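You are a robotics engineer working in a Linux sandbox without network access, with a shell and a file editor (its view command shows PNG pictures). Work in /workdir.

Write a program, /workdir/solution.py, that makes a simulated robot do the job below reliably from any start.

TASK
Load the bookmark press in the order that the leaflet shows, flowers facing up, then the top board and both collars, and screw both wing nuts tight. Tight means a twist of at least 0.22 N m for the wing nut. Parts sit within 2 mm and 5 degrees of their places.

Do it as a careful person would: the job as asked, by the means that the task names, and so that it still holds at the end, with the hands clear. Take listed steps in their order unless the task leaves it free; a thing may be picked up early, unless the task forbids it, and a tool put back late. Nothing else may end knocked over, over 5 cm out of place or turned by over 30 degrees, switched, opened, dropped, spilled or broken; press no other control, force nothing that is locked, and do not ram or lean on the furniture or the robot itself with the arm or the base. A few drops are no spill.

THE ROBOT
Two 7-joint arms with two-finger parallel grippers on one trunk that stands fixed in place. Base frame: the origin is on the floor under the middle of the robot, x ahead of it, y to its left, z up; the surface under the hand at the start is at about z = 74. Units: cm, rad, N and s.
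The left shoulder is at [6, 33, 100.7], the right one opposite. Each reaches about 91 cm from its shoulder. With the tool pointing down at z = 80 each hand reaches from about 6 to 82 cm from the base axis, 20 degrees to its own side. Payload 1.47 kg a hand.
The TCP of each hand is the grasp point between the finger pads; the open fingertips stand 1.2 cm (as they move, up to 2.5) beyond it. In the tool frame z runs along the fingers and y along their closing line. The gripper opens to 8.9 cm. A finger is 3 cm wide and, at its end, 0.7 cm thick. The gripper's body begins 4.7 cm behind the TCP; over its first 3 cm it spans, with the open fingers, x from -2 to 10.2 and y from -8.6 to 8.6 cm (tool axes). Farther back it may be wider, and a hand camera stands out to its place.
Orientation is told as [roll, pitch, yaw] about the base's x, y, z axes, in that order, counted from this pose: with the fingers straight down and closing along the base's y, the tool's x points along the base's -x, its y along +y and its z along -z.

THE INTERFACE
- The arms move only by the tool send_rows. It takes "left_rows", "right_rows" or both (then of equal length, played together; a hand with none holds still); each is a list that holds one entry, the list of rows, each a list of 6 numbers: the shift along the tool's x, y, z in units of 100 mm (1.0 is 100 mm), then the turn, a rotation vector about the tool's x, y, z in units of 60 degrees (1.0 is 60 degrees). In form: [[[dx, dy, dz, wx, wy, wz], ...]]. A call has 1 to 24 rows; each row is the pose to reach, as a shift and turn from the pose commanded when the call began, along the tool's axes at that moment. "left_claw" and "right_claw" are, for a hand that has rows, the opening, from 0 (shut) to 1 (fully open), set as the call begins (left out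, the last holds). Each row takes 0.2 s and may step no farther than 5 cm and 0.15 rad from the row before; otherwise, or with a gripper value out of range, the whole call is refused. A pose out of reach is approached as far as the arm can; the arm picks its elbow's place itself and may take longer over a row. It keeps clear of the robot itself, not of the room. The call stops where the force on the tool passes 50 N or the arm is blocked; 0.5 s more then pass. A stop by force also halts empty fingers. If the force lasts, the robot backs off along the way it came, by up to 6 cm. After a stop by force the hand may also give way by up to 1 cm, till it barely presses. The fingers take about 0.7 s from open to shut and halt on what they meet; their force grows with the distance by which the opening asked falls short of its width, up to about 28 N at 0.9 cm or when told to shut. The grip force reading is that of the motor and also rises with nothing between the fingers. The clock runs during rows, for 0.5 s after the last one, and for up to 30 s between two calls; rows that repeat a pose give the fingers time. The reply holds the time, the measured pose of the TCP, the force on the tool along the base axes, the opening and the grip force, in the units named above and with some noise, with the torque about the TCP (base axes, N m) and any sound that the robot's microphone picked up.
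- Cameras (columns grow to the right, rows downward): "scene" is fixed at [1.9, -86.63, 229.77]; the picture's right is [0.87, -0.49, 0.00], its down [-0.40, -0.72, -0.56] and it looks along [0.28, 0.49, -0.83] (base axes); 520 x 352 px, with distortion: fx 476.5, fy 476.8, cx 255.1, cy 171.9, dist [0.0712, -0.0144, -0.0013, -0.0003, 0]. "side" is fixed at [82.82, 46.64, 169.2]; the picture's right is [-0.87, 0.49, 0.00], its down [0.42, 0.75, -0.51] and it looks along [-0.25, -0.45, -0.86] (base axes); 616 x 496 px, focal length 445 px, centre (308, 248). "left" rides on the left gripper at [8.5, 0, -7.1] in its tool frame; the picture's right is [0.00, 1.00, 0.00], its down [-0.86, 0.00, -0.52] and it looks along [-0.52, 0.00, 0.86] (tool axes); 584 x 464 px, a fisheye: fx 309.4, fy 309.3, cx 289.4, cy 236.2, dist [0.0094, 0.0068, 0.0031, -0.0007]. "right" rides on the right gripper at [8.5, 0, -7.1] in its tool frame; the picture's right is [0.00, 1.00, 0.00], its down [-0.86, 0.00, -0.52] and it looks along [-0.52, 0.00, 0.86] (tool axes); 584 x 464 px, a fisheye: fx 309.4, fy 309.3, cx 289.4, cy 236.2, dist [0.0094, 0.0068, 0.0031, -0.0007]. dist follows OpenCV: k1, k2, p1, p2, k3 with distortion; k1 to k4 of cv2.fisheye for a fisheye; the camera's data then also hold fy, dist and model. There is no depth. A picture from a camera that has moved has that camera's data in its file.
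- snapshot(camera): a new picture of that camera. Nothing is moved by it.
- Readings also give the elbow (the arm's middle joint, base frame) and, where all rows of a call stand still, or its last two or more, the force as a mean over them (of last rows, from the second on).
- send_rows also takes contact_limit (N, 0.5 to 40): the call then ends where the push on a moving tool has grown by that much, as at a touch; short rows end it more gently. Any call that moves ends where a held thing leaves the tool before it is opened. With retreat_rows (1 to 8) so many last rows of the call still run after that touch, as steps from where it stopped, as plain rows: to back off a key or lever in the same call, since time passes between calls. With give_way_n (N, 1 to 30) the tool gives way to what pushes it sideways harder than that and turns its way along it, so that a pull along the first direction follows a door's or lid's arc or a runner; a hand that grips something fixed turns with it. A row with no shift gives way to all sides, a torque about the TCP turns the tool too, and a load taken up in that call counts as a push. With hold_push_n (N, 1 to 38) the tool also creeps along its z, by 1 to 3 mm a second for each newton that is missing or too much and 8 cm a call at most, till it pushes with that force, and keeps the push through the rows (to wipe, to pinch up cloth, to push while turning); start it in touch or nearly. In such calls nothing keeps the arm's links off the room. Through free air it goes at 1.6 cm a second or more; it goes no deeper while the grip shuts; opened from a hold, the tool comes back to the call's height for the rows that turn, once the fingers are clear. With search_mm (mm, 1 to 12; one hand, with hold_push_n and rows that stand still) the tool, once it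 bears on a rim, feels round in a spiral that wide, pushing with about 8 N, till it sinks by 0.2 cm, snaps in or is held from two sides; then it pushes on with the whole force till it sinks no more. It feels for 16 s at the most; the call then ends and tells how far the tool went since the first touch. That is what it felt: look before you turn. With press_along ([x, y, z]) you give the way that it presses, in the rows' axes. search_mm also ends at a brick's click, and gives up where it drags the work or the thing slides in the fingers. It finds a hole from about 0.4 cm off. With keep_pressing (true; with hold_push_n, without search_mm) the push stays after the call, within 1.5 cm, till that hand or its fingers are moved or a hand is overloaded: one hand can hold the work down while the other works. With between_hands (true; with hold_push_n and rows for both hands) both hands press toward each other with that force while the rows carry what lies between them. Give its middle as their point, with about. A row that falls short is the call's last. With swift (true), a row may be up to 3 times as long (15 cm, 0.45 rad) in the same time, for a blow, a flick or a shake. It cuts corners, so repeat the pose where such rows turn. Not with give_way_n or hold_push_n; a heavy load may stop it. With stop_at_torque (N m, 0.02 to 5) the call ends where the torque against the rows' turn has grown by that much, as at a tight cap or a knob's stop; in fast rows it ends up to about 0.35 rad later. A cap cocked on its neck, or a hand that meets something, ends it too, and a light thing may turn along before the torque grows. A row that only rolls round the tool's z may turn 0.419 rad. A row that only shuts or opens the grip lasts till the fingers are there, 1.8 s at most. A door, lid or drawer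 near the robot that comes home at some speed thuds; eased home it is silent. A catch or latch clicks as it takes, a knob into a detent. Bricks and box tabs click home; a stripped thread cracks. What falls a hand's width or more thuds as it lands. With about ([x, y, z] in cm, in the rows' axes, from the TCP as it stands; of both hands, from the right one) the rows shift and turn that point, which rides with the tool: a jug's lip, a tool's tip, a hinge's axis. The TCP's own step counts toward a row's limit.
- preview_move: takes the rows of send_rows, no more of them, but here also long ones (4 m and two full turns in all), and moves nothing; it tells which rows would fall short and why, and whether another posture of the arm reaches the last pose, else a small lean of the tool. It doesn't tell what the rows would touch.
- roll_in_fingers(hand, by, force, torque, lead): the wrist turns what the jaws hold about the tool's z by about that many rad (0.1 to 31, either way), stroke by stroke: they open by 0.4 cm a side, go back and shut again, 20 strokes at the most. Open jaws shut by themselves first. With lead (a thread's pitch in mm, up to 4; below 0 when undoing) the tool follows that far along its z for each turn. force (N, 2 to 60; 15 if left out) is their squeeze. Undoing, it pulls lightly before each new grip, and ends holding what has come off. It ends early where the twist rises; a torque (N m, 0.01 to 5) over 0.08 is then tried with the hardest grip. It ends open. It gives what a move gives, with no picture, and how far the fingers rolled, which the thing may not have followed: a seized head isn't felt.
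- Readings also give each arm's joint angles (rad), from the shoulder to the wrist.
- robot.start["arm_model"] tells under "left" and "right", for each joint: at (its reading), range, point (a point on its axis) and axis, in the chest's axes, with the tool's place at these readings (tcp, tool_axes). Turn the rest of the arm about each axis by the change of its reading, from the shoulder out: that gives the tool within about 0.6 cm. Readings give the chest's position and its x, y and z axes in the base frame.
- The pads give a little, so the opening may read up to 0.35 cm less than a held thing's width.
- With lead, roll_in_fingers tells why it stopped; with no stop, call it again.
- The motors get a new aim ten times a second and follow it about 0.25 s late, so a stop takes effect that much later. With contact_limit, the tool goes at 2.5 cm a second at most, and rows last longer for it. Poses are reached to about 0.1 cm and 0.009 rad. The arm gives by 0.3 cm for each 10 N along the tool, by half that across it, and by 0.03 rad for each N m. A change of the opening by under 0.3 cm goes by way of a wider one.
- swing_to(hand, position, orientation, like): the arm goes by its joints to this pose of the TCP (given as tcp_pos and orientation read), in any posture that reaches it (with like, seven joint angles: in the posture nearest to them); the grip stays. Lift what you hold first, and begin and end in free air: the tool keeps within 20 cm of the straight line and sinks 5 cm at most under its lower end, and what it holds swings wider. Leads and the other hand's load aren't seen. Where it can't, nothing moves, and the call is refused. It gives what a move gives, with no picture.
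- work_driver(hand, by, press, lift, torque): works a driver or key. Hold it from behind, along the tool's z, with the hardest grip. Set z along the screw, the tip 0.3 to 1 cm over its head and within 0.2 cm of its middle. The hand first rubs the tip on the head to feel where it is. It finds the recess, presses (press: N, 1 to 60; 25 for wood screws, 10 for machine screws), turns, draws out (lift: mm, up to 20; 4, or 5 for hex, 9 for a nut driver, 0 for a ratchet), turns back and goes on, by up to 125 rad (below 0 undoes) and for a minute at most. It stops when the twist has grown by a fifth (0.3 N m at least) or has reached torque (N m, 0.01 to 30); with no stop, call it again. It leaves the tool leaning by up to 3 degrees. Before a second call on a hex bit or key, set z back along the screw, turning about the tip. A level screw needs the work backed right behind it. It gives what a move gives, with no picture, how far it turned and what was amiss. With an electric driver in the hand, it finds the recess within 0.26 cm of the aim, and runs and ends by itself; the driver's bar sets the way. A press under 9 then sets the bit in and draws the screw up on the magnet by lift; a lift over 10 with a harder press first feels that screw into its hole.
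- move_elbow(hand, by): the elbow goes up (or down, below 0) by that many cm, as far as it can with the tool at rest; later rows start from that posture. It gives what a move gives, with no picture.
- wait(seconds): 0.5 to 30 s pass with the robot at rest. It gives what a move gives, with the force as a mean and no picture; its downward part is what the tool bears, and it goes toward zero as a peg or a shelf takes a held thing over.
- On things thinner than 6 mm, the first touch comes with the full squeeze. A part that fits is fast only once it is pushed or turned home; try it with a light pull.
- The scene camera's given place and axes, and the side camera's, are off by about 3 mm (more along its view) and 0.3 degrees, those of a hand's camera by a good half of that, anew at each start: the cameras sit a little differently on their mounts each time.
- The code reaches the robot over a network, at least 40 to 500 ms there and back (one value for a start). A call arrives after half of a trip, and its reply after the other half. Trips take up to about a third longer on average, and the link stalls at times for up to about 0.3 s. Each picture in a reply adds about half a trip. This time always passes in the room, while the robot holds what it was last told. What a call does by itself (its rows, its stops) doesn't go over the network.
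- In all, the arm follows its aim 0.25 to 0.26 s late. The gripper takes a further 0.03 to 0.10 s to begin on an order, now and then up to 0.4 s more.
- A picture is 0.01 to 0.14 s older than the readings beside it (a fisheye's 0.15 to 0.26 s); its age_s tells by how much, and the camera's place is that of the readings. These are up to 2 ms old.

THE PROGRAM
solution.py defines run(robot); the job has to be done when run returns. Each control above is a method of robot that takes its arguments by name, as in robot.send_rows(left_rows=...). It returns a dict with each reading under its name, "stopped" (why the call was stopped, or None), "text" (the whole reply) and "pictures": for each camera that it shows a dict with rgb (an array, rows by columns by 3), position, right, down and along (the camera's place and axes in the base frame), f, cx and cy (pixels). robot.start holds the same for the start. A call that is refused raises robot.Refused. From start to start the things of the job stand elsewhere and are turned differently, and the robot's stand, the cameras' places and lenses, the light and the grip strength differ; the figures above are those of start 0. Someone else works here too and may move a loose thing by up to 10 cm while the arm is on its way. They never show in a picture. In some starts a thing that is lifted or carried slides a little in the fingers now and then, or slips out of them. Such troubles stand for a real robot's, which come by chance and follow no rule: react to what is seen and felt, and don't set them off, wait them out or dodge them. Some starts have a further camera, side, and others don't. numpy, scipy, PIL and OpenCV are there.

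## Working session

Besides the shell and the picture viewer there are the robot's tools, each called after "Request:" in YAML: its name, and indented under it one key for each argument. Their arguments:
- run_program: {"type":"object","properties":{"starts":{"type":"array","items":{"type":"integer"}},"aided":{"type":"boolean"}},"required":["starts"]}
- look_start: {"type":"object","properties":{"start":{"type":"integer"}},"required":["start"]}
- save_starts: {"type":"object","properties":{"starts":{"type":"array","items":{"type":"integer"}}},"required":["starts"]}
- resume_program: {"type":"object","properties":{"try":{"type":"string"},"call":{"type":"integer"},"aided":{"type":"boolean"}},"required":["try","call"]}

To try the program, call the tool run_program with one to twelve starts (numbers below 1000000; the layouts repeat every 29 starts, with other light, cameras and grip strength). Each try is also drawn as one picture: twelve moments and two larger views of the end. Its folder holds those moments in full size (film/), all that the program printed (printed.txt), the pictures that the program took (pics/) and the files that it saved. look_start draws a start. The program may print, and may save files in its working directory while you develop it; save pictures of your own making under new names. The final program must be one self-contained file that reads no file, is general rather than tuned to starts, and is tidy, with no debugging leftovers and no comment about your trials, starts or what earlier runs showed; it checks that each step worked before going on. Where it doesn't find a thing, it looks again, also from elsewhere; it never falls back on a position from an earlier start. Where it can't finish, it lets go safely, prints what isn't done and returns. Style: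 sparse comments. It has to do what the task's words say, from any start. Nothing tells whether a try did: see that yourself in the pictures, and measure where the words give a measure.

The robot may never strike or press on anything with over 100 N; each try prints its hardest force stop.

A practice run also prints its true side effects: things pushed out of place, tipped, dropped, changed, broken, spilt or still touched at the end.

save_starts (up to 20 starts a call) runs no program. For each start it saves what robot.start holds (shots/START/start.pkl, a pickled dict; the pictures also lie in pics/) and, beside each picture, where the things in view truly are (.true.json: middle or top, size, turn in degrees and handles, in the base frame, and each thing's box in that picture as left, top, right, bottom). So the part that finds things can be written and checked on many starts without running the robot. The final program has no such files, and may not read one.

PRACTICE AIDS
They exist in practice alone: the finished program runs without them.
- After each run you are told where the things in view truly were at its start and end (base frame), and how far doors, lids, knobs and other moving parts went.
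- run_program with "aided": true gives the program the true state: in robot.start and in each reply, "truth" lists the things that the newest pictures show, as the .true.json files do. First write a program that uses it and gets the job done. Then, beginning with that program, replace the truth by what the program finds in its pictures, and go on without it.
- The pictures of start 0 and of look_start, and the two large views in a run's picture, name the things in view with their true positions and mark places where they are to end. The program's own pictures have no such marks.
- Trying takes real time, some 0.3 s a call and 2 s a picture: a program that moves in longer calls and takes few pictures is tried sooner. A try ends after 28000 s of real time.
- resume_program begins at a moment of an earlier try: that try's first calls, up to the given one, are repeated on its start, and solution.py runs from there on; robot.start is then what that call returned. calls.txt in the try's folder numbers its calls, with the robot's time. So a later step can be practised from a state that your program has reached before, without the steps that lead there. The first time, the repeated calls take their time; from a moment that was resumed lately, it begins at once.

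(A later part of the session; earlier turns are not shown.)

```bash
cd /workdir; sed -n 330,640p src/d_job.py; cat dev/x_tight.py; cat dev/debug.py; cat dev/build.py; ls dev
```

```text
        if not thing.small:
            bite = Pose([0, 0, held.p[2]])
            square = Pose([0, 0, 0], rot(*np.cross(held.R[:, 1], [0, np.sign(held.R[1, 1]), 0])))
            for _ in range(3):
                held = bite * square * bite.inv() * held
                square.R = rot(*np.cross(held.R[:, 1], [0, np.sign(held.R[1, 1]), 0]))
            held.p[1] = 0
        arm.held, arm.held_width = Thing(thing.kind, held), arm.opening
        self.loose = [t for t in self.loose if t is not thing]
        if thing.small:
            self.in_hand(arm, arm.look(), 0.35)
        arm.rise(2.5, stride=1.0)
        if not thing.small:
            self.in_hand(arm, arm.look())

    def set_down(self, arm, place):
        self.travel(arm, (place * arm.held.pose.inv()).moved(2 * UP))
        if not arm.held.small:
            self.in_hand(arm, arm.look())
        tool = place * arm.held.pose.inv()
        arm.go(tool.moved(1.5 * UP))
        arm.feel_to(tool.moved(-0.1 * UP), limit=3)
        self.loose.append(Thing(arm.held.kind, place, 1.0))
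        arm.let_go(arm.opening + 1.5)
        arm.rise(4, stride=2)

    def restage(self, arm):
        """Puts the held part down for a new grip."""
        place = self.set_down_place(arm, (arm.pose * arm.held.pose).p)
        debug("restage", place and place.p)  #DBG
        if not place:
            raise Trouble(f"there is no room to put the {arm.held.kind} down for a new grip")
        self.set_down(arm, place)

    def fetch(self, kind):
        """Ends with such a part in a hand that can fit it, after putting it down nearer if need be."""
        for _ in range(10):
            parts = sorted((t for t in self.loose if t.kind == kind), key=lambda t: -t.score)[:2]
            if not parts:
                self.search(kind)
                continue
            plans = [(*way, t) for t in parts for way in [self.straight_way(t)] if way]
            straight = bool(plans)
            plans = plans or [(*way, t) for t in parts for way in itertools.islice(self.takes(t, False), 1)]
            if not plans:
                raise Trouble(f"the {kind} lies where no grip gets it")
            arm, grip, thing = min(plans, key=lambda plan: plan[1].cost + 0.3 * (plan[0] is not self.active))
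            debug("fetch", kind, thing.pose.p, arm.side, straight, "cost", grip.cost, "skew", grip.skew, grip.pose.p)  #DBG
            if self.grasp(arm, grip, thing):
                self.lift(arm, thing)
                if straight:
                    return arm
                self.restage(arm)
        raise Trouble(f"the {kind} could not be gripped")

    # ---- the press

    def stud_reach(self, base):
        """The reach to spare for a hand upright over the farther stud."""
        tools = [pointing_down(base.at([end * STUD_X, 0, STUD_TOP + 4.3]), 0) for end in (-1, 1)]
        return min(max(arm.spare_reach(tool.p, tool.R) for arm in self.arms) for tool in tools)

    def draw_press_near(self):
        """Slides the press a little toward the robot if a stud is out of reach."""
        for _ in range(4):
            if self.stud_reach(self.base.pose) > 1.2:
                return
            cloud, start = self.cloud(press=False), self.base.pose
            goals = [level(*start.p + far * heading(way), start.yaw + turn) for far, way, turn in
                     grid([1, 2, 3, 4, 6, 9], np.arange(16) * np.pi / 8, np.linspace(-0.3, 0.3, 7))]
            goals.sort(key=lambda g: norm(g.p - start.p) + 8 * abs(wrap(g.yaw - start.yaw)))
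            goal = next((g for g in goals if self.stud_reach(g) > 2
                         and clearance(g, [part_box(Thing("base", Pose([0, 0, 0])))], cloud) > 0.5), None)
            way = goal and next(((arm, grip) for arm, grip in self.takes(self.base, False) if not grip.skew
                                 and self.can_be_at(arm, goal * grip.pose, 5, hand_boxes(FULL_OPENING), cloud)), None)
            if not way:
                break
            arm, grip = way
            debug("draw", start.p, start.yaw, goal.p, goal.yaw, arm.side, grip.cost, grip.pose.p)  #DBG
            if self.grasp(arm, grip, self.base):
                arm.go(goal * self.base.pose.inv() * arm.aim, stride=0.5)
                arm.set_jaws(FULL_OPENING)
                self.adopt_base(goal)
                arm.rise(8)
                self.locate_press(arm)
        raise Trouble("the studs are out of reach")

    def sight_tip(self, view, end):
        tip = spot_tip(view, self.tip(end))
        if tip is not None:
            self.base.pose = self.base.pose.moved(tip - self.tip(end))
        return tip is not None

    def sight_press(self, view):
        """Measures the press anew, first by its uppermost part and then by its studs. False if it isn't there."""
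        lid = refine([view], self.lid(), FLAT, (9, 7, 5, 4, 3, 2, 2))
        debug("lid", lid.kind, self.lid().pose.local(lid.pose.p), wrap(lid.pose.yaw - self.base.pose.yaw), support(view, lid), plate_kind(view, lid.pose, lid.size[2]))  #DBG
        if edge_share(view, lid) < 0.6 or not looks_like(view, lid):
            debug_draw(view, lid, "lid")  #DBG
            return False
        before = self.base.pose  #DBG
        ends = [[-STUD_X, 0, 0], [STUD_X, 0, 0]]
        if norm(lid.pose.at(ends) - self.lid().pose.at(ends)).max() > 0.25:
            self.adopt_base(lid.pose)
        near = np.sign(self.base.pose.local(view.camera.p)[0])
        if norm((view.camera.p - self.tip(near))[:2]) < 4:
            self.sight_tip(view, near)
        if not self.on_stud[-1] + self.on_stud[1]:
            studs = refine([view], Thing("studs", self.base.pose), vec(0.1, 0.1, 0.005, 0.001, 0.001, 0.01), (4, 3, 3, 2, 2))
            debug("studs", before.local(studs.pose.at(ends)) - ends, support(view, studs))  #DBG
            self.adopt_base(studs.pose)
        return True

    def overlook(self, arm, aside=0.0):
        """A picture along the press with the camera over one of its studs."""
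        poses = [pointing_down(self.base.pose.at([0, side * aside, STUD_TOP + 4.5]) - 20 * lean * heading(arm.bearing(self.tip(0))),
                               self.base.pose.yaw + turn)
                 for lean in (0, 0.2, 0.4) for side in (-1, 1) for turn in (0, np.pi)]
        pose = min(poses, key=lambda p: 99 * (not arm.reaches(p.p, p.R)) + norm(p.p - arm.aim.p) + 9 * norm(p.R - arm.aim.R).sum())
        self.travel(arm, pose, None if arm.held else FULL_OPENING)
        view = arm.look()
        if arm.held:
            view.hide((view.tool * arm.held.pose).at(Thing(arm.held.kind, Pose([0, 0, 0])).body(9, 0.2)))
        return view

    def locate_press(self, arm):
        """Looks at the press, past any part in the hand, and searches for it if it has been moved."""
        view = self.overlook(arm, 9.0 if arm.held and not arm.held.small else 0.0)
        if self.sight_press(view):
            return
        if not self.spot_base(view):
            if arm.held:
                self.restage(arm)
            self.find_base()

    # ---- plates

    def stack(self, arm):
        """Slips the held plate over the studs and lets it go on the stack."""
        kind = arm.held.kind
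        for attempt in range(4):
            seat = arm.held and self.seat_for(arm, kind, arm.held.pose)
            if not seat:
                break
            on_base = self.base.pose.inv() * seat
            self.travel(arm, seat.raised_to(TIP_Z + 0.9) * arm.held.pose.inv())
            view = arm.look()
            if not self.in_hand(arm, view):
                break
            if not self.sight_tip(view, np.sign(self.base.pose.local(view.camera.p)[0])) and not attempt:
                self.locate_press(arm)
                continue
            seat = self.base.pose * on_base
            if self.thread_on(arm, seat):
                arm.let_go(6.8)
                return self.landed(arm, kind)
            self.locate_press(arm)
        if arm.held:
            self.restage(arm)
        return False

    def thread_on(self, arm, seat):
        """Lowers the plate down the studs. False, with the plate clear of them, if it catches."""
        before = arm.held.pose
        over, entered = (seat.raised_to(TIP_Z + gap) * before.inv() for gap in (0.5, -1.5))
        if norm((over.p - arm.aim.p)[:2]) + 9 * norm(rotvec(over.R @ arm.aim.R.T)) > 0.3:
            arm.go(over.moved(0.3 * UP), stride=1)
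        caught = arm.feel_to(over, entered, limit=2.5)
        self.in_hand(arm, arm.look())
        change = before.inv() * arm.held.pose
        if caught or norm(rotvec(change.R)) > 0.04 or abs(change.p[2]) > 0.5:
            debug("caught", (arm.pose * arm.held.pose).p[2] - TIP_Z, change.p, rotvec(change.R))  #DBG
            arm.go(over.moved(1.5 * UP), stride=1)
            return False
        lowest = min(arm.pose.at(finger_corners(arm.opening))[:, 2].min() - 0.1, (arm.pose * arm.held.pose).p[2])
        arm.feel_to(arm.aim.moved((seat.p[2] - lowest) * UP))
        return True

    def landed(self, arm, kind):
        """Whether such a plate is now seen on top of the stack."""
        self.layers.append(kind)
        if any(self.sight_press(self.overlook(arm, aside)) for aside in (0, 4)):
            return True
        self.layers.pop()
        return False

    # ---- collars and nuts

    def over_stud(self, arm, end, twist=None):
        """Finds the stud with the camera right above it. Gives the tool's pose with the part resting on its tip."""
        def on_tip(twist):
            R = pointing_down(self.tip(end), arm.bearing(self.tip(end)) + twist).R
            return Pose(self.tip(end) - R @ arm.held.pose.p, R)

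        for _ in range(3):
            if not arm.held or not self.can_fit(arm, end):
                break
            self.travel(arm, on_tip(0).moved(1.3 * UP - 7.5 * on_tip(0).R[:, 0]))
            view = arm.look()
            if not self.in_hand(arm, view):
                break
            if self.sight_tip(view, end):
                arm.go(on_tip(twist).moved(1.3 * UP), on_tip(twist).moved(0.5 * UP), stride=2)
                return on_tip(twist) if self.in_hand(arm, arm.look()) else None
            self.locate_press(arm)
        return None

    def can_fit(self, arm, end):
        tool = pointing_down(self.tip(end) + 4 * UP, arm.bearing(self.tip(end)))
        return arm.reaches(tool.p, tool.R, 0.3)

    def free_stud(self, arm):
        """The stud that the held part is to go on."""
        seat = self.seat_for(arm, arm.held.kind, arm.held.pose)
        return int(np.sign(self.base.pose.local(seat.p)[0]))

    def fit_collar(self, arm):
        end = self.free_stud(arm)
        for attempt in range(4):
            on_tip = self.over_stud(arm, end, 0.0)
            if not on_tip:
                break
            depth = TIP_Z - self.lid().pose.p[2] - SIZE["board"][2]
            seated = on_tip.moved(-(depth + 0.1) * UP)
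            if arm.feel_to(on_tip.moved(0.3 * UP), seated, limit=3) and arm.pose.p[2] > on_tip.p[2] - 0.3:
                debug("collar caught", arm.pose.p - on_tip.p)  #DBG
                arm.play([arm.aim] * 3, hold_push_n=3, search_mm=2.5)
                debug("searched", arm.pose.p - on_tip.p, arm.reply["text"][:300])  #DBG
                if arm.pose.p[2] < on_tip.p[2] - 0.15:
                    arm.feel_to(arm.aim.raised_to(seated.p[2]), limit=3)
            debug("collar z", arm.pose.p - seated.p)  #DBG
            if arm.pose.p[2] < seated.p[2] + 0.6:
                arm.let_go(4)
                arm.rise(4)
                return self.collar_landed(arm.look(), end)
            arm.go(on_tip.moved(1.3 * UP), stride=1)
        if arm.held:
            self.restage(arm)
        return False

    def collar_landed(self, view, end):
        seat = self.lid().pose * Pose([end * STUD_X, 0, SIZE["board"][2]])
        collar = refine([view], Thing("collar", seat), FLAT, (5, 4, 3, 2, 2))
        debug("collar landed", collar.pose.p - seat.p, support(view, collar))  #DBG
        if norm(collar.pose.p - seat.p) > 0.3 or support(view, collar).get(0, 0) < 0.6:
            debug_draw(view, collar, "collar")  #DBG
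            return False
        self.on_stud[end].append("collar")
        return True

    def turn(self, arm, angle, step, pause=0, opening=None, **options):
        """Rolls the upright hand clockwise, as seen from above."""
        count = int(np.ceil(abs(angle) / step))
        poses = [Pose(arm.aim.p, rot(0, 0, -angle * (i + 1) / count) @ arm.aim.R) for i in range(count)]
        return arm.play([arm.aim] * pause + poses, opening, **options)

    def fit_nut(self, arm):
        """Starts the held nut on a stud: it has caught when half a turn draws it down."""
        end = self.free_stud(arm)
        for attempt in range(4):
            on_tip = self.over_stud(arm, end, np.pi / 2)
            if not on_tip:
                break
            arm.feel_to(on_tip.moved(0.3 * UP), on_tip.moved(-0.5 * UP), limit=3)
            debug("nut touch", arm.pose.p - on_tip.p)  #DBG
            self.turn(arm, np.pi, 0.14, hold_push_n=4, stop_at_torque=0.15)
            sunk = on_tip.p[2] - arm.pose.p[2]
            debug("nut sunk", sunk, arm.pose.p - on_tip.p)  #DBG
            if 0.13 < sunk < 0.6:
                self.on_stud[end].append("nut")
                nut, arm.held = Thing("nut", arm.pose * arm.held.pose), None
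                self.screw_down(arm, end, nut)
                return True
            self.turn(arm, -np.pi, 0.14)
            arm.go(on_tip.moved(1.3 * UP), stride=1)
        if arm.held:
            self.restage(arm)
        return False

    def install(self, kind):
        for _ in range(6):
            try:
                self.draw_press_near()
                arm = self.fetch(kind)
                if {"collar": self.fit_collar, "nut": self.fit_nut}.get(kind, self.stack)(arm):
                    debug("DONE", kind)  #DBG
                    return
            except Lost as lost:
                debug("LOST", kind, lost.args[0])  #DBG
                self.search(kind, lost.args[0])
        raise Trouble(f"the {kind} would not go on")


def run(robot):
    job = debug_start(Job(robot))
    try:
        job.survey()
        for kind in ORDER + ("collar", "collar", "nut", "nut"):
            job.install(kind)
    except Trouble as trouble:
        print("Not done:", trouble)
def screw_down(self, arm, end, nut):
    """experiment"""
    def regrip(depth_z):
        tw = arm.twist(arm.aim.p, arm.aim.R)
        self.turn(arm, -np.pi, 0.41, 3, 5.0)
        view = arm.look()
        guess = Thing('nut', level(*nut.pose.p, arm.pose.yaw))
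        fit = refine([view], guess, vec(.3, .3, .005, .001, .001, .3), (7, 6, 5, 4, 3, 2, 2))
        free = refine([view], fit, vec(.3, .3, .3, .001, .001, .3), (3, 2, 2))
        debug('nutfit', fit.pose.p, arm.pose.local(fit.pose.p), 'dyaw', wrap(fit.pose.yaw - arm.pose.yaw, np.pi), 'zfree', free.pose.p[2], support(view, fit))
        lid = refine([view], self.lid(), FLAT, (9, 7, 5, 4, 3, 2, 2)); debug('lidyaw', np.degrees(lid.pose.yaw), lid.pose.p, support(view, lid)); self.adopt_base(lid.pose)
        nut.pose = fit.pose
        yaw = arm.aim.yaw + wrap(fit.pose.yaw - arm.pose.yaw, np.pi)
        arm.go(pointing_down(fit.pose.p + (2.53 + depth_z) * UP, yaw))
    for k in range(24):
        regrip(0.35)
        a = arm.pose.yaw
        st = self.turn(arm, np.pi, 0.15, 3, 0, hold_push_n=8, stop_at_torque=0.08)
        turned = (a - arm.pose.yaw + .3) % (2 * np.pi) - .3
        nut.pose = nut.pose.moved(-PITCH * turned / 2 / np.pi * UP)
        debug('STROKE', k, 'turned', turned, 'z', nut.pose.p[2], 'grip z', arm.pose.p[2] - nut.pose.p[2])
        if st and turned < 3.1 and arm.reading('wrist_torque')[2] > .06: break
    arm.rest(); debug('torque', arm.reading('wrist_torque'), arm.reading('ft_force')); arm.look()
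    limit = 0.45 if len(self.on_stud[-end]) == 1 else 1.2
    for k in range(30):
        if arm.twist(arm.aim.p, arm.aim.R) < -1.8:
            regrip(0.35); arm.set_jaws(0)
        self.turn(arm, 0.15, 0.03, 4 * (k == 0), hold_push_n=25)
        arm.rest(); view = arm.look(); lid = refine([view], self.lid(), FLAT, (9, 7, 5, 4, 3, 2, 2)); self.adopt_base(lid.pose)
        debug('TIGHT', k, 'tw', arm.twist(arm.pose.p, arm.pose.R), 'T', arm.reading('wrist_torque'), arm.reading('ft_force'), 'z', arm.pose.p[2], 'op', arm.opening, 'lid', np.degrees(lid.pose.yaw))
        if abs(arm.reading('wrist_torque')[2]) > limit: break
    arm.set_jaws(5); arm.rise(5); self.locate_press(arm)
Job.screw_down = screw_down


import pickle, os, traceback
np.set_printoptions(precision=3, suppress=True, linewidth=200)
_D = dict(calls=0, looks=[], f=None, job=None)
def debug(*a):
    if _D['f'] is None: _D['f'] = open('log.txt', 'w')
    def s(x):
        if isinstance(x, (float, np.floating)): return '%.3f' % x
        if isinstance(x, dict): return '{' + ' '.join('%s:%s' % (k, s(v)) for k, v in x.items()) + '}'
        return str(x).replace('\n', '')
    print('[%d]' % _D['calls'], *map(s, a), file=_D['f'], flush=True)
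def debug_move(arm, poses, o):
    r = arm.reply
    debug(' mv', arm.side[0], len(poses), arm.pose.p.round(2), 'err', (arm.pose.p - poses[-1].p).round(2), 'op %.2f' % arm.opening, 'F', arm.reading('ft_force'), 'Tz %.2f' % arm.reading('wrist_torque')[2], {k: v for k, v in o.items()} or '', r['stopped'] or '', {k: v for k, v in r.items() if 'sound' in k or 'hear' in k} or [l for l in r['text'].split('\n') if 'sound' in l or 'heard' in l] or '')
def debug_look(arm):
    _D['looks'].append((_D['calls'], arm.side, arm.pose.p, arm.pose.R, arm.opening, arm.fix.copy()))
    pickle.dump(_D['looks'], open('looks.pkl', 'wb'))
def debug_draw(v, t, name, load=0):
    P, e, _, _ = match_edges(v, t, 3); k = 2
    im = cv2.resize(v.rgb[..., ::-1].astype(np.uint8), None, fx=k, fy=k, interpolation=cv2.INTER_CUBIC)
    for u, x in zip(v.pixel(P), e): cv2.circle(im, tuple(int(a) for a in ((u + .5) * k - .5) * 8), 8, (0, 255, 0) if abs(x) < 1.1 else (0, 0, 255), -1, cv2.LINE_AA, 3)
    cv2.imwrite('d%03d_%s.jpg' % (_D['calls'], name), im)
def debug_held(arm, view, best):
    h = arm.held.pose
    debug('held', arm.held.kind, 'q', best[0], h.p, 'rv', rotvec(h.R @ rot(np.pi, 0, 0) @ rot(0, 0, np.pi * (h.R[0, 0] < 0))), best[1] and support(view, best[1]))
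    if best[1] and best[0] < .75: debug_draw(view, best[1], 'held')
def debug_seen(view, thing, seen):
    debug('seen', thing.kind, *((seen.pose.p, seen.pose.p - thing.pose.p, 'dyaw', wrap(seen.pose.yaw - thing.pose.yaw, np.pi), 'tilt', seen.pose.tilt, support(view, seen)) if seen else ('NOT',)))
    if not seen: debug_draw(view, thing, 'unseen')
def debug_world(job):
    for t in job.loose + job.rests + [job.base]: debug(' thing', t.kind, t.pose.p, 'yaw %.0f tilt %.1f' % (np.degrees(t.pose.yaw), np.degrees(t.pose.tilt)), t.score)
    debug('leaflet', job.leaflet and job.leaflet.p, 'fix', [a.fix for a in job.arms])
class _Count:
    def __init__(s, r): s._r = r
    def __getattr__(s, k):
        a = getattr(s._r, k)
        if k in ('start', 'Refused'): return a
        def f(*p, **kw):
            r = a(*p, **kw); _D['calls'] += 1; return r
        return f
def debug_start(job):
    job.robot = _Count(job.robot)
    for a in job.arms: a.robot = job.robot
    return job
import sys,glob,re
src=''.join(open(f).read() for f in sorted(glob.glob('/workdir/src/*.py')))
if 'final' in sys.argv:
    src=''.join(l for l in src.splitlines(True) if '#DBG' not in l).replace('debug_start(Job(robot))','Job(robot)')
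    assert 'debug' not in src
else:
    src+=open('/workdir/dev/debug.py').read()
    for f in sys.argv[1:]: src+='\n'+open(f).read()
open('/workdir/solution.py','w').write(src); compile(src,'s','exec'); print(src.count('\n'),'lines')
ba0.py
build.py
cam.py
collect.py
common.py
data.py
debug.py
kin.py
looks.py
mini.py
mont.py
plan.py
x_dead.py
x_nut1.py
x_tight.py
```

```bash
cd /workdir; ls runs; ls runs/013_start0 | head -30; grep -n "DONE\|LOST\|STROKE\|TIGHT\|nut \|torque" runs/013_start0/log.txt | cut -c1-220 | tail -70; cat dev/mont.py dev/looks.py
```

```text
003_start0
004_start0
005_start0
006_start30
006_start31
006_start32
006_start33
006_start34
006_start35
006_start36
006_start37
006_start38
006_start39
006_start40
006_start41
007_start0
008_start0
009_start0
010_start0
011_start0
012_start0
013_start0
013_start17
013_start8
calls.txt
d174_unseen.jpg
d178_unseen.jpg
film
film.png
log.txt
looks.pkl
pics
printed.txt
solution.py
264:[213] small nut [-0.052 -0.019  2.815] [-0.068  0.024  2.815] {0:0.909 1:0.714 2:0.429 3:0.857} True
267:[216] small nut [-0.068  0.024  2.815] [-0.035  0.022  2.815] {0:1.000 1:1.000 2:0.643 3:0.786} True
270:[218] small nut [-0.035  0.022  2.815] [-0.15   0.035  2.814] {0:1.000 1:0.714 2:0.500 3:0.929} True
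272:[220] nut touch [ 0.035 -0.214 -0.002]
273:[221]  mv l 23 [37.74 -2.41 84.1 ] err [ 0.06 -0.23 -0.01] op 1.49 F [-0.8 -1.1  3.3] Tz 0.01 {hold_push_n:4 stop_at_torque:0.150}  
274:[221] nut sunk 0.012 [ 0.075 -0.284 -0.012]
278:[225] small nut [-0.15   0.035  2.814] [-0.058  0.043  2.814] {0:1.000 1:1.000 2:0.714 3:0.786} True
281:[227] small nut [-0.058  0.043  2.814] [-0.104  0.038  2.814] {0:1.000 1:0.857 2:0.857 3:0.857} True
283:[229] nut touch [ 0.021 -0.022 -0.241]
284:[230]  mv l 23 [37.52 -2.28 83.8 ] err [-0.08 -0.12 -0.07] op 1.49 F [-2.  -2.5  2.5] Tz 0.03 {hold_push_n:4 stop_at_torque:0.150}  
285:[230] nut sunk 0.311 [-0.079 -0.122 -0.311]
290:[234]  mv l 24 [37.57 -2.28 83.8 ] err [ 0.01 -0.03 -0.06] op 1.49 F [-2.6  0.7  8.3] Tz 0.02 {hold_push_n:8 stop_at_torque:0.080 left_claw:0.000}  
291:[234] STROKE 0 turned 3.145 z 80.937 grip z 2.863
296:[238]  mv l 24 [37.66 -2.24 83.73] err [ 0.18  0.09 -0.07] op 1.49 F [-0.2  5.   9.2] Tz 0.01 {hold_push_n:8 stop_at_torque:0.080 left_claw:0.000}  
297:[238] STROKE 1 turned 3.138 z 80.888 grip z 2.842
302:[242]  mv l 24 [37.65 -2.26 83.68] err [ 0.13  0.07 -0.09] op 1.48 F [-1.5  3.5  8.6] Tz 0.05 {hold_push_n:8 stop_at_torque:0.080 left_claw:0.000}  
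303:[242] STROKE 2 turned 3.140 z 80.840 grip z 2.840
308:[246]  mv l 24 [37.61 -2.3  83.58] err [ 0.07  0.06 -0.13] op 1.48 F [0.5 3.8 8.3] Tz 0.05 {hold_push_n:8 stop_at_torque:0.080 left_claw:0.000}  
309:[246] STROKE 3 turned 3.142 z 80.791 grip z 2.789
314:[250]  mv l 24 [37.68 -2.31 83.52] err [ 0.14  0.1  -0.12] op 1.45 F [-0.4  3.6  7. ] Tz 0.05 {hold_push_n:8 stop_at_torque:0.080 left_claw:0.000}  
315:[250] STROKE 4 turned 3.133 z 80.743 grip z 2.777
320:[254]  mv l 24 [37.71 -2.38 83.47] err [ 0.19  0.07 -0.13] op 1.49 F [1.1 4.4 8.3] Tz 0.02 {hold_push_n:8 stop_at_torque:0.080 left_claw:0.000}  
321:[254] STROKE 5 turned 3.137 z 80.694 grip z 2.776
326:[258]  mv l 24 [37.71 -2.4  83.41] err [ 0.18  0.1  -0.15] op 1.50 F [1.5 3.7 7.6] Tz 0.02 {hold_push_n:8 stop_at_torque:0.080 left_claw:0.000}  
327:[258] STROKE 6 turned 3.136 z 80.646 grip z 2.764
332:[262]  mv l 24 [37.67 -2.42 83.35] err [ 0.11  0.11 -0.15] op 1.48 F [0.7 4.2 9. ] Tz 0.00 {hold_push_n:8 stop_at_torque:0.080 left_claw:0.000}  
333:[262] STROKE 7 turned 3.138 z 80.597 grip z 2.753
338:[266]  mv l 24 [37.63 -2.41 83.31] err [ 0.11  0.14 -0.15] op 1.48 F [1.  4.5 7.3] Tz 0.05 {hold_push_n:8 stop_at_torque:0.080 left_claw:0.000}  
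339:[266] STROKE 8 turned 3.136 z 80.549 grip z 2.761
344:[270]  mv l 24 [37.62 -2.45 83.25] err [ 0.13  0.1  -0.16] op 1.47 F [0.6 4.1 7.6] Tz 0.05 {hold_push_n:8 stop_at_torque:0.080 left_claw:0.000}  
345:[270] STROKE 9 turned 3.140 z 80.500 grip z 2.750
350:[274]  mv l 24 [37.63 -2.44 83.22] err [ 0.14  0.14 -0.15] op 1.49 F [3.4 5.9 8.1] Tz 0.06 {hold_push_n:8 stop_at_torque:0.080 left_claw:0.000}  
351:[274] STROKE 10 turned 3.136 z 80.452 grip z 2.768
356:[278]  mv l 24 [37.45 -2.68 83.29] err [-0.06 -0.02 -0.03] op 1.46 F [ 0.2 -1.1 -1. ] Tz -0.05 {hold_push_n:8 stop_at_torque:0.080 left_claw:0.000} stopped in row 5 (left hand): the torque grew by the amount asked; t
357:[278] STROKE 11 turned 0.141 z 80.451 grip z 2.839
362:[282]  mv l 24 [37.46 -2.63 83.28] err [ 0.05 -0.07 -0.05] op 1.45 F [2.1 1.9 0.1] Tz 0.07 {hold_push_n:8 stop_at_torque:0.080 left_claw:0.000} stopped in row 1 (left hand): the torque grew by the amount asked; the c
363:[282] STROKE 12 turned -0.003 z 80.451 grip z 2.829
364:[283] torque [0.05 0.   0.04] [1.6 2.4 0.7]
371:[291] TIGHT 0 tw -2.527 T [0.21 0.12 0.06] [-5.5  4.7 25.3] z 82.980 op 1.450 lid 18.089
378:[298] TIGHT 1 tw -2.511 T [0.2  0.1  0.23] [-4.   4.2 22.6] z 81.960 op 1.970 lid 17.626
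385:[305] TIGHT 2 tw -2.535 T [0.16 0.12 0.09] [-5.3  4.9 24.9] z 82.950 op 1.420 lid 18.028
392:[312] TIGHT 3 tw -2.603 T [-0.06  0.01  0.15] [-5.4  2.5 25. ] z 83.290 op 1.440 lid 16.461
399:[319] TIGHT 4 tw -2.516 T [0.16 0.19 0.14] [-1.8  5.3 20.8] z 81.980 op 1.960 lid 16.330
406:[326] TIGHT 5 tw -2.514 T [0.14 0.14 0.29] [-4.9  2.5 25.2] z 81.980 op 1.870 lid 15.748
413:[333] TIGHT 6 tw -2.518 T [0.19 0.22 0.23] [-5.2  3.  25.4] z 81.970 op 1.820 lid 15.692
420:[340] TIGHT 7 tw -2.520 T [0.16 0.17 0.26] [-5.   2.8 24.3] z 81.960 op 1.930 lid 15.717
427:[347] TIGHT 8 tw -2.516 T [0.15 0.17 0.29] [-4.9  2.9 25.3] z 81.980 op 1.960 lid 15.648
434:[354] TIGHT 9 tw -2.517 T [0.19 0.19 0.23] [-3.3  4.6 23.1] z 81.970 op 2.010 lid 15.581
441:[361] TIGHT 10 tw -2.516 T [0.12 0.17 0.27] [-5.1  2.2 24.7] z 81.980 op 1.970 lid 15.813
448:[368] TIGHT 11 tw -2.516 T [0.19 0.13 0.26] [-3.9  2.7 24.7] z 81.980 op 1.880 lid 14.427
455:[375] TIGHT 12 tw -2.515 T [0.08 0.1  0.28] [-3.9  2.3 25.7] z 81.980 op 1.870 lid 14.188
462:[382] TIGHT 13 tw -2.514 T [0.13 0.1  0.21] [-5.1  3.3 24.5] z 81.950 op 1.960 lid 14.104
469:[389] TIGHT 14 tw -2.520 T [0.07 0.15 0.26] [-3.9  3.9 25.5] z 81.950 op 1.950 lid 14.202
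476:[396] TIGHT 15 tw -2.515 T [0.09 0.16 0.28] [-6.   3.8 24.2] z 81.970 op 2.010 lid 14.348
483:[403] TIGHT 16 tw -2.519 T [-0.05  0.21  0.26] [-6.3  1.5 26.6] z 81.960 op 1.960 lid 16.115
490:[410] TIGHT 17 tw -2.516 T [0.08 0.16 0.26] [-6.4  4.  24.4] z 81.970 op 1.890 lid 14.498
497:[417] TIGHT 18 tw -2.518 T [0.01 0.21 0.29] [-4.7  2.5 24.8] z 81.970 op 1.800 lid 16.018
504:[424] TIGHT 19 tw -2.516 T [0.2  0.15 0.27] [-6.7  6.1 25.3] z 82.000 op 1.870 lid 16.546
511:[431] TIGHT 20 tw -2.522 T [0.06 0.16 0.22] [-4.2  3.5 24.1] z 81.940 op 1.900 lid 16.745
518:[438] TIGHT 21 tw -2.522 T [0.1  0.15 0.26] [-4.7  3.  26.2] z 81.970 op 1.970 lid 14.920
525:[445] TIGHT 22 tw -2.524 T [0.11 0.14 0.28] [-6.   3.3 26.2] z 81.960 op 2.010 lid 16.433
532:[452] TIGHT 23 tw -2.517 T [0.11 0.18 0.26] [-4.9  3.4 26.3] z 81.960 op 1.990 lid 14.744
539:[459] TIGHT 24 tw -2.519 T [0.09 0.12 0.24] [-4.4  2.9 25.5] z 81.970 op 1.920 lid 16.635
546:[466] TIGHT 25 tw -2.518 T [0.1  0.13 0.27] [-5.1  3.1 23.8] z 81.960 op 1.840 lid 16.789
553:[473] TIGHT 26 tw -2.525 T [0.12 0.14 0.16] [-5.3  4.1 25.9] z 81.980 op 1.890 lid 16.428
560:[480] TIGHT 27 tw -2.524 T [0.08 0.18 0.23] [-5.5  3.5 24.7] z 81.980 op 1.930 lid 17.068
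567:[487] TIGHT 28 tw -2.520 T [0.08 0.13 0.27] [-5.2  2.9 24.8] z 81.990 op 2.020 lid 16.961
574:[494] TIGHT 29 tw -2.553 T [0.08 0.09 0.01] [-3.2  5.3 25.1] z 82.940 op 1.420 lid 17.205
579:[498] DONE nut
580:[498] fetch nut [77.136  3.587 74.   ] right False cost 2.000 skew 0 [-0.115  0.     3.137]
"""mont.py run out callA callB ... [crop=x0,y0,x1,y1] [k=2] [cols=3]: montage of the pictures taken at these calls"""
import sys,glob,pickle,cv2,numpy as np
run=glob.glob(f'/workdir/runs/{sys.argv[1]}*')[0]; o=dict(a.split('=') for a in sys.argv[3:] if '=' in a); calls=[int(a) for a in sys.argv[3:] if '=' not in a]
L=pickle.load(open(run+'/looks.pkl','rb')); P=sorted(glob.glob(run+'/pics/*.png')); P=P[len(P)-len(L):]
ims=[]
for c in calls:
    i=int(np.argmin([abs(l[0]-c) for l in L])); im=cv2.imread(P[i])
    if 'crop' in o: x0,y0,x1,y1=map(int,o['crop'].split(',')); im=im[y0:y1,x0:x1]
    k=float(o.get('k',1)); im=cv2.resize(im,None,fx=k,fy=k,interpolation=cv2.INTER_CUBIC); cv2.putText(im,str(L[i][0]),(4,16),0,.55,(0,0,255),2); ims.append(im)
n=int(o.get('cols',3))
while len(ims)%n: ims.append(0*ims[0])
cv2.imwrite(f'/workdir/view/{sys.argv[2]}.png',np.vstack([np.hstack(ims[i:i+n]) for i in range(0,len(ims),n)]))
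import sys; sys.path.insert(0,'/workdir/dev')
from data import *
import json,os
def looks(run):
    run=glob.glob(f'/workdir/runs/{run}*')[0]
    L=pickle.load(open(run+'/looks.pkl','rb')); P=sorted(glob.glob(run+'/pics/*.png')); P=P[len(P)-len(L):]
    final={l[1]:l[5] for l in L}
    def get(c,fix=None):
        i=int(np.argmin([abs(l[0]-c) for l in L])); l=L[i]; j=json.load(open(P[i][:-4]+'.json'))
        j['rgb']=cv2.imread(P[i])[...,::-1]
        v=View(j,final[l[1]].copy() if fix is None else fix,Pose(l[2],l[3]),l[4]); v.call=l[0]; v.opening=l[4]; return v
    get.calls=[l[0] for l in L]; get.dir=run
    return get
def crop(v,ths,centre,half=45,k=5,load=0):
    im=draw(v,ths,k,load); c=((v.pixel(centre)+.5)*k).astype(int); h=half*k
    im=cv2.copyMakeBorder(im,h,h,h,h,cv2.BORDER_CONSTANT); c=np.clip(c,0,[im.shape[1]-2*h,im.shape[0]-2*h]); im=im[c[1]:c[1]+2*h,c[0]:c[0]+2*h].copy()
    cv2.putText(im,str(getattr(v,'call','')),(4,16),0,.55,(0,0,255),2); return im
def sheet(ims,n=4,name='a'):
    ims=list(ims)
    while len(ims)%n: ims.append(0*ims[0])
    cv2.imwrite(f'/workdir/view/{name}.png',np.vstack([np.hstack(ims[i:i+n]) for i in range(0,len(ims),n)]))
```

```bash
cd /workdir; cat dev/x_dead.py; grep -l x_dead runs/*/solution.py; for r in runs/01[0-2]*; do echo $r; wc -l $r/log.txt; done; grep -n "hub\|def " runs/012_start0/solution.py | tail -5
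```

```text
def run(robot):
    job = debug_start(Job(robot)); arm = job.arms[0]
    arm.swing_home()
    cmd = arm.home; out = []
    def mv(T, n, tag, **o):
        nonlocal cmd
        P = arm.steps(cmd, T, n) + [T]
        rows = [np.r_[r.p / 10, rotvec(r.R) / (np.pi / 3)].tolist() for r in [cmd.inv() * p for p in P]]
        arm.reply = job.robot.send_rows(left_rows=[rows], **o); cmd = T
        debug(tag, len(P), arm.pose.p - T.p, rotvec(arm.pose.R @ T.R.T) * 100)
    debug('home', arm.pose.p - cmd.p, rotvec(arm.pose.R @ cmd.R.T) * 100)
    rng = np.random.default_rng(0)
    for c, head in (([50, 5, 85], 0.3), ([68, 20, 85], -1.5)):
        T = pointing_down(c, head)
        mv(T, 4.5, 'far')
        for i in range(3): mv(T, 1, 'still')
        for i in range(8): mv(T.moved(rng.normal(0, .05, 3)), 1, 'tiny')
        for i in range(4):
            mv(T.moved(-1.8 * UP), .4, 'down', contact_limit=3); mv(T, .4, 'up')
        for i in range(3):
            mv(T.moved(-.5 * UP), .1, 'sdown'); mv(T, .1, 'sup')
        for i in range(3):
            mv(T.moved(rng.normal(0, 3, 3)), 2, 'mid'); mv(T, 2, 'back')
runs/010_start0
35 runs/010_start0/log.txt
runs/011_start0
74 runs/011_start0/log.txt
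runs/012_start0
65 runs/012_start0/log.txt
1226:    def __getattr__(s, k):
1229:        def f(*p, **kw):
1232:def debug_start(job):
1237:def run(robot):
1241:    def mv(T, n, tag, **o):
```

```bash
cd /workdir; cat runs/012_start0/log.txt | cut -c1-100
```

```text
[1] home [-0.01 -0.03 -0.01] [ 0.341  0.209 -0.041]
[2] far 13 [-0.1  0.1 -0.2] [ 0.25  -0.132 -0.041]
[3] still 2 [-0.11  0.12 -0.22] [ 0.059 -0.191  0.159]
[4] still 2 [-0.11  0.12 -0.22] [ 0.059 -0.191  0.159]
[5] still 2 [-0.11  0.12 -0.22] [ 0.059 -0.191  0.159]
[6] tiny 2 [-0.046  0.077 -0.142] [ 0.059 -0.191  0.159]
[7] tiny 2 [-0.045  0.107 -0.128] [ 0.059 -0.191  0.159]
[8] tiny 2 [-0.105  0.033 -0.075] [ 0.059 -0.191  0.159]
[9] tiny 2 [-0.037  0.011 -0.102] [ 0.059 -0.191  0.159]
[10] tiny 2 [ 0.016 -0.009 -0.038] [ 0.059 -0.191  0.159]
[11] tiny 2 [-0.063  0.007 -0.084] [ 0.059 -0.191  0.159]
[12] tiny 2 [ 0.029 -0.062 -0.114] [ 0.059 -0.191  0.159]
[13] tiny 2 [ 0.012  0.053 -0.008] [ 0.059 -0.191  0.159]
[14] down 6 [-0.01  0.04  0.  ] [ 0.059 -0.191  0.159]
[15] up 6 [ 0.   -0.06  0.03] [ 0.059 -0.191  0.159]
[16] down 6 [-0.09 -0.06 -0.06] [ 0.059 -0.191  0.159]
[17] up 6 [-0.03 -0.16  0.01] [ 0.059 -0.191  0.159]
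[18] down 6 [-0.06 -0.01  0.09] [ 0.059 -0.191  0.159]
[19] up 6 [0.   0.   0.02] [ 0.059 -0.191  0.159]
[20] down 6 [ 0.04  0.01 -0.05] [ 0.059 -0.191  0.159]
[21] up 6 [ 0.   -0.01 -0.06] [ 0.059 -0.191  0.159]
[22] sdown 6 [ 0.04 -0.02 -0.05] [ 0.059 -0.191  0.159]
[23] sup 6 [ 0.04 -0.02 -0.01] [ 0.059 -0.191  0.159]
[24] sdown 6 [ 0.04 -0.08  0.01] [ 0.059 -0.191  0.159]
[25] sup 6 [ 0.04 -0.08 -0.02] [ 0.059 -0.191  0.159]
[26] sdown 6 [ 0.01 -0.04  0.03] [ 0.059 -0.191  0.159]
[27] sup 6 [ 0.01 -0.07  0.01] [ 0.059 -0.191  0.159]
[28] mid 3 [ 0.04  -0.062 -0.02 ] [ 0.25  -0.132  0.159]
[29] back 3 [0.08 0.04 0.02] [ 0.059 -0.191  0.159]
[30] mid 3 [0.085 0.023 0.109] [ 0.119 -0.382  0.159]
[31] back 3 [-0.06 -0.04  0.03] [ 0.059 -0.191  0.159]
[32] mid 3 [-0.151 -0.012  0.058] [ 0.059 -0.191  0.159]
[33] back 3 [-0.03 -0.01  0.07] [ 0.059 -0.191  0.159]
[34] far 14 [-0.01  0.    0.04] [-0.199 -0.014  0.141]
[35] still 2 [-0.02  0.    0.05] [-0.199 -0.014  0.241]
[36] still 2 [-0.02 -0.01  0.05] [-0.199 -0.014  0.241]
[37] still 2 [-0.02  0.    0.05] [-0.199 -0.014  0.241]
[38] tiny 2 [-0.047 -0.011  0.032] [-0.199 -0.014  0.241]
[39] tiny 2 [-0.047 -0.074 -0.009] [-0.199 -0.014  0.241]
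[40] tiny 2 [0.005 0.043 0.054] [-0.199 -0.014  0.241]
[41] tiny 2 [-0.007 -0.069  0.007] [-0.199 -0.014  0.241]
[42] tiny 2 [ 0.016 -0.003  0.052] [-0.199 -0.014  0.241]
[43] tiny 2 [ 0.01  -0.006 -0.008] [-0.199 -0.014  0.241]
[44] tiny 2 [-0.01  -0.03   0.077] [-0.199 -0.014  0.241]
[45] tiny 2 [-0.036 -0.03  -0.041] [-0.199 -0.014  0.241]
[46] down 6 [ 0.06 -0.03  0.04] [-0.199 -0.014  0.241]
[47] up 6 [ 0.06  0.05 -0.03] [-0.199 -0.014  0.241]
[48] down 6 [ 0.07 -0.01  0.02] [ 0.    -0.     0.241]
[49] up 6 [ 0.07 -0.05 -0.01] [-0.199 -0.014  0.241]
[50] down 6 [-0.01 -0.03 -0.02] [-0.199 -0.014  0.241]
[51] up 6 [ 0.08 -0.02  0.06] [-0.185 -0.214  0.241]
[52] down 6 [ 0.04 -0.04  0.05] [-0.199 -0.014  0.241]
[53] up 6 [ 0.01 -0.01  0.03] [-0.199 -0.014  0.241]
[54] sdown 6 [0.02 0.   0.02] [ 0.    -0.     0.241]
[55] sup 6 [ 0.05 -0.04 -0.02] [-0.199 -0.014  0.241]
[56] sdown 6 [ 0.05 -0.03 -0.01] [ 0.    -0.     0.241]
[57] sup 6 [0.07 0.01 0.06] [-0.199 -0.014  0.241]
[58] sdown 6 [ 0.03 -0.02 -0.02] [ 0.    -0.     0.241]
[59] sup 6 [0.   0.03 0.07] [-0.199 -0.014  0.241]
[60] mid 4 [-0.108 -0.118 -0.035] [ 0.    -0.     0.241]
[61] back 4 [ 0.07 -0.09 -0.02] [-0.199 -0.014  0.241]
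[62] mid 5 [-0.041 -0.031  0.042] [-0.199 -0.014  0.241]
[63] back 5 [-0.05  0.04 -0.11] [-0.199 -0.014  0.241]
[64] mid 2 [-0.102  0.013 -0.044] [ 0.    -0.     0.241]
[65] back 2 [-0.07  0.07 -0.12] [-0.199 -0.014  0.241]
```

```bash
cd /workdir; sed -n 100,106p runs/013_start8/calls.txt | cut -c1-300; grep -n " mv " runs/013_start8/log.txt | awk '{print}' | grep -v "err \[ *-\?0\.[0-9]* *-\?0\.[0-9]* *-\?0\.[0-9]* *\]" | cut -c1-250 | head -20; grep -n "DONE\|LOST\|restage\|fetch" runs/013_start8/log.txt | cut -c1-150 | head -40; cat dev/kin.py | head -40
```

```text
100 190.0 s send_rows
101 190.0 s snapshot
102 195.0 s send_rows
103 195.1 s snapshot
104 198.5 s send_rows
105 198.6 s snapshot
106 200.1 s send_rows
195:[165]  mv l 18 [45.7   4.26 85.92] err [10.24  9.64  1.71] op 0.01 F [-0.2 -2.   1. ] Tz 0.00  stopped in row 12 (left hand): the held thing left the tool; the commanded pose is now the measured one 
255:[216]  mv l 7 [53.83 -7.99 82.98] err [-6.67  1.26  1.31] op 8.89 F [-0.1 -0.2 -0.4] Tz 0.04 {left_claw:1.000}  
257:[218]  mv l 7 [54.05 -7.93 82.92] err [-6.35  1.37  4.05] op 4.01 F [-0.1 -0.3  0.1] Tz 0.02 {left_claw:0.451}  
258:[219]  mv l 24 [54.36 -7.88 82.72] err [-6.04  1.42  6.05] op 4.01 F [-0.4 -0.5  0.3] Tz -0.01 {contact_limit:4.000}  
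261:[222]  mv l 3 [54.58 -7.86 82.73] err [-5.82  1.44  1.06] op 4.01 F [ 0.5  0.1 -0.9] Tz -0.01   
263:[223]  mv l 3 [54.66 -7.82 82.72] err [-5.74  1.48  1.05] op 8.88 F [-0.7 -1.   0.4] Tz -0.01 {left_claw:1.000}  
265:[225]  mv l 6 [54.78 -7.79 82.65] err [-5.68  1.58  3.77] op 3.94 F [ 0.   0.5 -0.6] Tz 0.00 {left_claw:0.451}  
266:[226]  mv l 22 [54.77 -7.77 82.54] err [-5.69  1.6   5.86] op 3.94 F [-0.2 -0.5  0. ] Tz 0.01 {contact_limit:4.000}  
269:[229]  mv l 3 [54.96 -7.71 82.52] err [-5.5   1.66  0.84] op 4.01 F [ 0.  -0.5 -0.2] Tz 0.00   
271:[230]  mv l 3 [55.19 -7.65 82.52] err [-5.27  1.72  0.84] op 8.87 F [ 0.2 -0.9  0.4] Tz 0.00 {left_claw:1.000}  
273:[232]  mv l 6 [55.63 -7.59 82.26] err [-4.85  1.74  3.38] op 3.96 F [ 1.   0.  -0.6] Tz 0.01 {left_claw:0.451}  
274:[233]  mv l 20 [55.94 -7.47 81.9 ] err [-4.54  1.86  5.22] op 3.96 F [ 0.3 -0.7 -0.2] Tz 0.01 {contact_limit:4.000}  
277:[236]  mv l 3 [55.94 -7.47 81.89] err [-4.54  1.86  0.21] op 4.01 F [-0.2  0.3 -0.2] Tz 0.02   
279:[237]  mv l 3 [55.94 -7.47 81.89] err [-4.54  1.86  0.21] op 8.84 F [ 0.1 -0.7 -0.6] Tz 0.05 {left_claw:1.000}  
281:[239]  mv l 5 [56.01 -7.48 81.81] err [-4.46  1.86  2.93] op 3.98 F [-0.4  0.2 -0.2] Tz 0.01 {left_claw:0.451}  
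282:[240]  mv l 19 [56.08 -7.45 81.72] err [-4.39  1.89  5.04] op 3.98 F [-0.1 -0.2 -0.5] Tz 0.00 {contact_limit:4.000}  
285:[243]  mv l 3 [56.08 -7.45 81.71] err [-4.39  1.89  0.03] op 3.99 F [ 0.1  0.6 -0.3] Tz -0.03   
287:[244]  mv l 3 [56.1  -7.48 81.78] err [-4.37  1.86  0.1 ] op 8.86 F [1.5 0.5 0.8] Tz 0.01 {left_claw:1.000}  
289:[246]  mv l 5 [56.1  -7.47 81.7 ] err [-4.4   1.85  2.82] op 4.00 F [ 0.7 -0.6 -0.2] Tz 0.05 {left_claw:0.451}  
290:[247]  mv l 19 [56.39 -7.41 81.4 ] err [-4.11  1.91  4.72] op 4.00 F [ 0.6  0.1 -0.2] Tz 0.01 {contact_limit:4.000}  
32:[31] fetch felt [ 66.779 -36.241  75.215] right True cost 0.000 skew 0 [-0.    -0.     1.885]
52:[47] DONE felt
53:[47] fetch pink [ 50.398 -37.223  75.202] right True cost 0.000 skew 0 [-0.    -0.     1.885]
72:[62] DONE pink
73:[62] fetch card [ 58.587 -36.737  75.2  ] right True cost 0.000 skew 0 [-0.    -0.     1.885]
92:[77] DONE card
93:[77] fetch white [55.69  22.338 75.21 ] left True cost 0.000 skew 0 [-0.    -0.     1.885]
107:[89] restage [ 47. -21.  74.]
118:[103] fetch white [ 47. -21.  74.] right True cost 0.760 skew 0 [-0.    -0.     2.265]
126:[110] fetch white [ 47.057 -20.958  74.01 ] right True cost 0.760 skew 0 [-0.    -0.     2.265]
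145:[125] DONE white
146:[125] fetch card [47.488 23.03  75.204] right True cost 0.000 skew 0 [0.    0.    1.885]
165:[141] DONE card
166:[141] fetch blue [ 42.206 -37.719  75.205] right True cost 0.000 skew 0 [-0.    -0.     1.885]
185:[156] DONE blue
186:[156] fetch felt [63.874 21.653 75.201] left True cost 0.000 skew 0 [-0.    -0.     1.885]
196:[166] LOST felt [45.95   4.501 83.762]
201:[174] fetch felt [48.542  6.612 74.833] right False cost 5.780 skew -0.400 [-4.387  0.146  2.308]
210:[182] fetch felt [48.59   6.886 75.085] right False cost 4.260 skew -0.200 [0.118 0.429 1.845]
213:[184] fetch felt [48.366  6.751 74.484] right True cost 0.760 skew 0 [-0.    -0.     2.265]
232:[199] DONE felt
233:[199] fetch board [72.025 20.953 75.204] left True cost 0.000 skew 0 [-0.    -0.     2.435]
253:[215] DONE board
254:[215] fetch collar [60.496 -9.246 74.   ] left True cost 0 skew 0.000 [0.    0.    2.672]
262:[222] fetch collar [60.403 -9.304 74.002] left True cost 0 skew 0.000 [0.    0.    2.672]
270:[229] fetch collar [60.459 -9.365 74.004] left True cost 0 skew 0.000 [0.    0.    2.672]
278:[236] fetch collar [60.48  -9.327 74.004] left True cost 0 skew 0.000 [0.    0.    2.672]
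286:[243] fetch collar [60.471 -9.338 74.005] left True cost 0 skew 0.000 [0.    0.    2.672]
294:[250] fetch collar [60.5   -9.324 74.004] left True cost 0 skew 0.000 [0.    0.    2.672]
302:[257] fetch collar [60.455 -9.306 74.005] left True cost 0 skew 0.000 [0.    0.    2.672]
310:[264] fetch collar [60.468 -9.338 74.003] left True cost 0 skew 0.000 [0.    0.    2.672]
318:[271] fetch collar [60.459 -9.378 74.003] left True cost 0 skew 0.000 [0.    0.    2.672]
326:[278] fetch collar [60.463 -9.317 74.002] left True cost 0 skew 0.000 [0.    0.    2.672]
import numpy as np
from scipy.spatial.transform import Rotation as Rot
def rot(v): return Rot.from_rotvec(v).as_matrix()
def logR(R): return Rot.from_matrix(R).as_rotvec()
class Kin:
    def __init__(s,start,h):
        m=start['arm_model'][h]; c=np.array(start['chest position']); A=np.array(start['chest axes']).T
        s.at=np.array(m['at']); s.rng=np.array(m['range'])
        s.pt=np.array(m['point'])@A.T+c; s.ax=np.array(m['axis'])@A.T; s.ax/=np.linalg.norm(s.ax,axis=1)[:,None]
        s.tcp=A@m['tcp']+c; s.R=A@np.array(m['tool_axes']).T
    def fk(s,q):
        R=np.eye(3); t=np.zeros(3); P=[];Ax=[]
        for p,a,d in zip(s.pt,s.ax,q-s.at):
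            P.append(R@p+t); Ax.append(R@a)
            Ri=rot(a*d); t=t+R@(p-Ri@p); R=R@Ri
        return R@s.tcp+t,R@s.R,np.array(P),np.array(Ax)
    def ik(s,p,R,q,it=60):
        q=np.array(q,float)
        for i in range(it):
            p0,R0,P,A=s.fk(q)
            e=np.r_[(p-p0)/30,logR(R@R0.T)]
            J=np.vstack([np.cross(A,p0-P).T/30,A.T])
            Ji=J.T@np.linalg.inv(J@J.T+1e-4*np.eye(6))
            n=np.zeros(7); n[2]=-q[2]; n[4]=-q[4]*.3
            d=Ji@e+.3*(n-Ji@J@n)
            q+=d*min(1,.3/np.abs(d).max())
        return q,np.linalg.norm(e)
```

```bash
cd /workdir; cat runs/013_start*/log.txt | grep -o "stopped in.*" | sed 's/row [0-9]*/row N/; s/left hand/H/; s/right hand/H/' | cut -c1-220 | sort | uniq -c; grep -n -A3 "stopped in" runs/013_start0/log.txt | grep -A3 "contact" | cut -c1-200 | head -40; grep -n "sound\|heard" runs/013_start*/log.txt | head
```

```text
      2 stopped in row N (H): it sank and bears again, or is held from two sides; the commanded pose is now the measured one 
     31 stopped in row N (H): the force on the tool changed by as much as was asked; the commanded pose now lies on the row's line, as far along as the tool got 
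      2 stopped in row N (H): the held thing left the tool; the commanded pose is now the measured one 
      2 stopped in row N (H): the torque grew by the amount asked; the commanded pose is now the measured one 
189:[152]  mv l 5 [45.83  0.53 80.91] err [ 0.05 -0.04  0.12] op 5.19 F [-0.2  0.5  0.3] Tz 0.03 {contact_limit:4.000} stopped in row 5 (left hand): the force on the tool changed by as much as was ask
190-[154]  mv l 4 [45.83  0.52 80.92] err [ 0.04 -0.04  0.01] op 6.83 F [-0.2 -0.2 -0.3] Tz 0.01 {left_claw:0.767}  
191-[155]  mv l 3 [45.93  0.64 85.79] err [ 0.05  0.04 -0.01] op 8.89 F [ 0.2 -0.6  0.5] Tz 0.00 {left_claw:1.000}  
192-[156] lid board [ 0.057 -0.11   0.018] -0.005 {0:1.000 1:0.857 2:1.000 3:1.000 4:0.583 5:0.917} board
--
209:[168]  mv l 9 [37.61 -2.15 82.19] err [-0.    0.12 -0.  ] op 1.97 F [0.9 0.5 0.1] Tz 0.01 {contact_limit:3} stopped in row 9 (left hand): the force on the tool changed by as much as was asked; the
210-[169] collar z [-0.003  0.123  0.009]
211-[170]  mv l 4 [37.61 -2.15 82.19] err [-0.    0.09  0.  ] op 4.06 F [ 0.3 -0.1  0.2] Tz 0.01 {left_claw:0.451}  
212-[171]  mv l 2 [37.68 -2.11 86.29] err [0.07 0.11 0.1 ] op 4.06 F [ 0.  -0.4 -0.3] Tz 0.00   
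--
271:[219]  mv l 5 [37.71 -2.34 84.11] err [ 0.05 -0.21  0.5 ] op 1.49 F [ 0.1 -0.3 -0.2] Tz 0.01 {contact_limit:3} stopped in row 5 (left hand): the force on the tool changed by as much as was asked; 
272-[220] nut touch [ 0.035 -0.214 -0.002]
273-[221]  mv l 23 [37.74 -2.41 84.1 ] err [ 0.06 -0.23 -0.01] op 1.49 F [-0.8 -1.1  3.3] Tz 0.01 {hold_push_n:4 stop_at_torque:0.150}  
274-[221] nut sunk 0.012 [ 0.075 -0.284 -0.012]
--
282:[228]  mv l 5 [37.62 -2.18 83.87] err [ 0.02 -0.02  0.26] op 1.49 F [-0.3  0.1  0.6] Tz 0.00 {contact_limit:3} stopped in row 5 (left hand): the force on the tool changed by as much as was asked; 
283-[229] nut touch [ 0.021 -0.022 -0.241]
284-[230]  mv l 23 [37.52 -2.28 83.8 ] err [-0.08 -0.12 -0.07] op 1.49 F [-2.  -2.5  2.5] Tz 0.03 {hold_push_n:4 stop_at_torque:0.150}  
285-[230] nut sunk 0.311 [-0.079 -0.122 -0.311]
```

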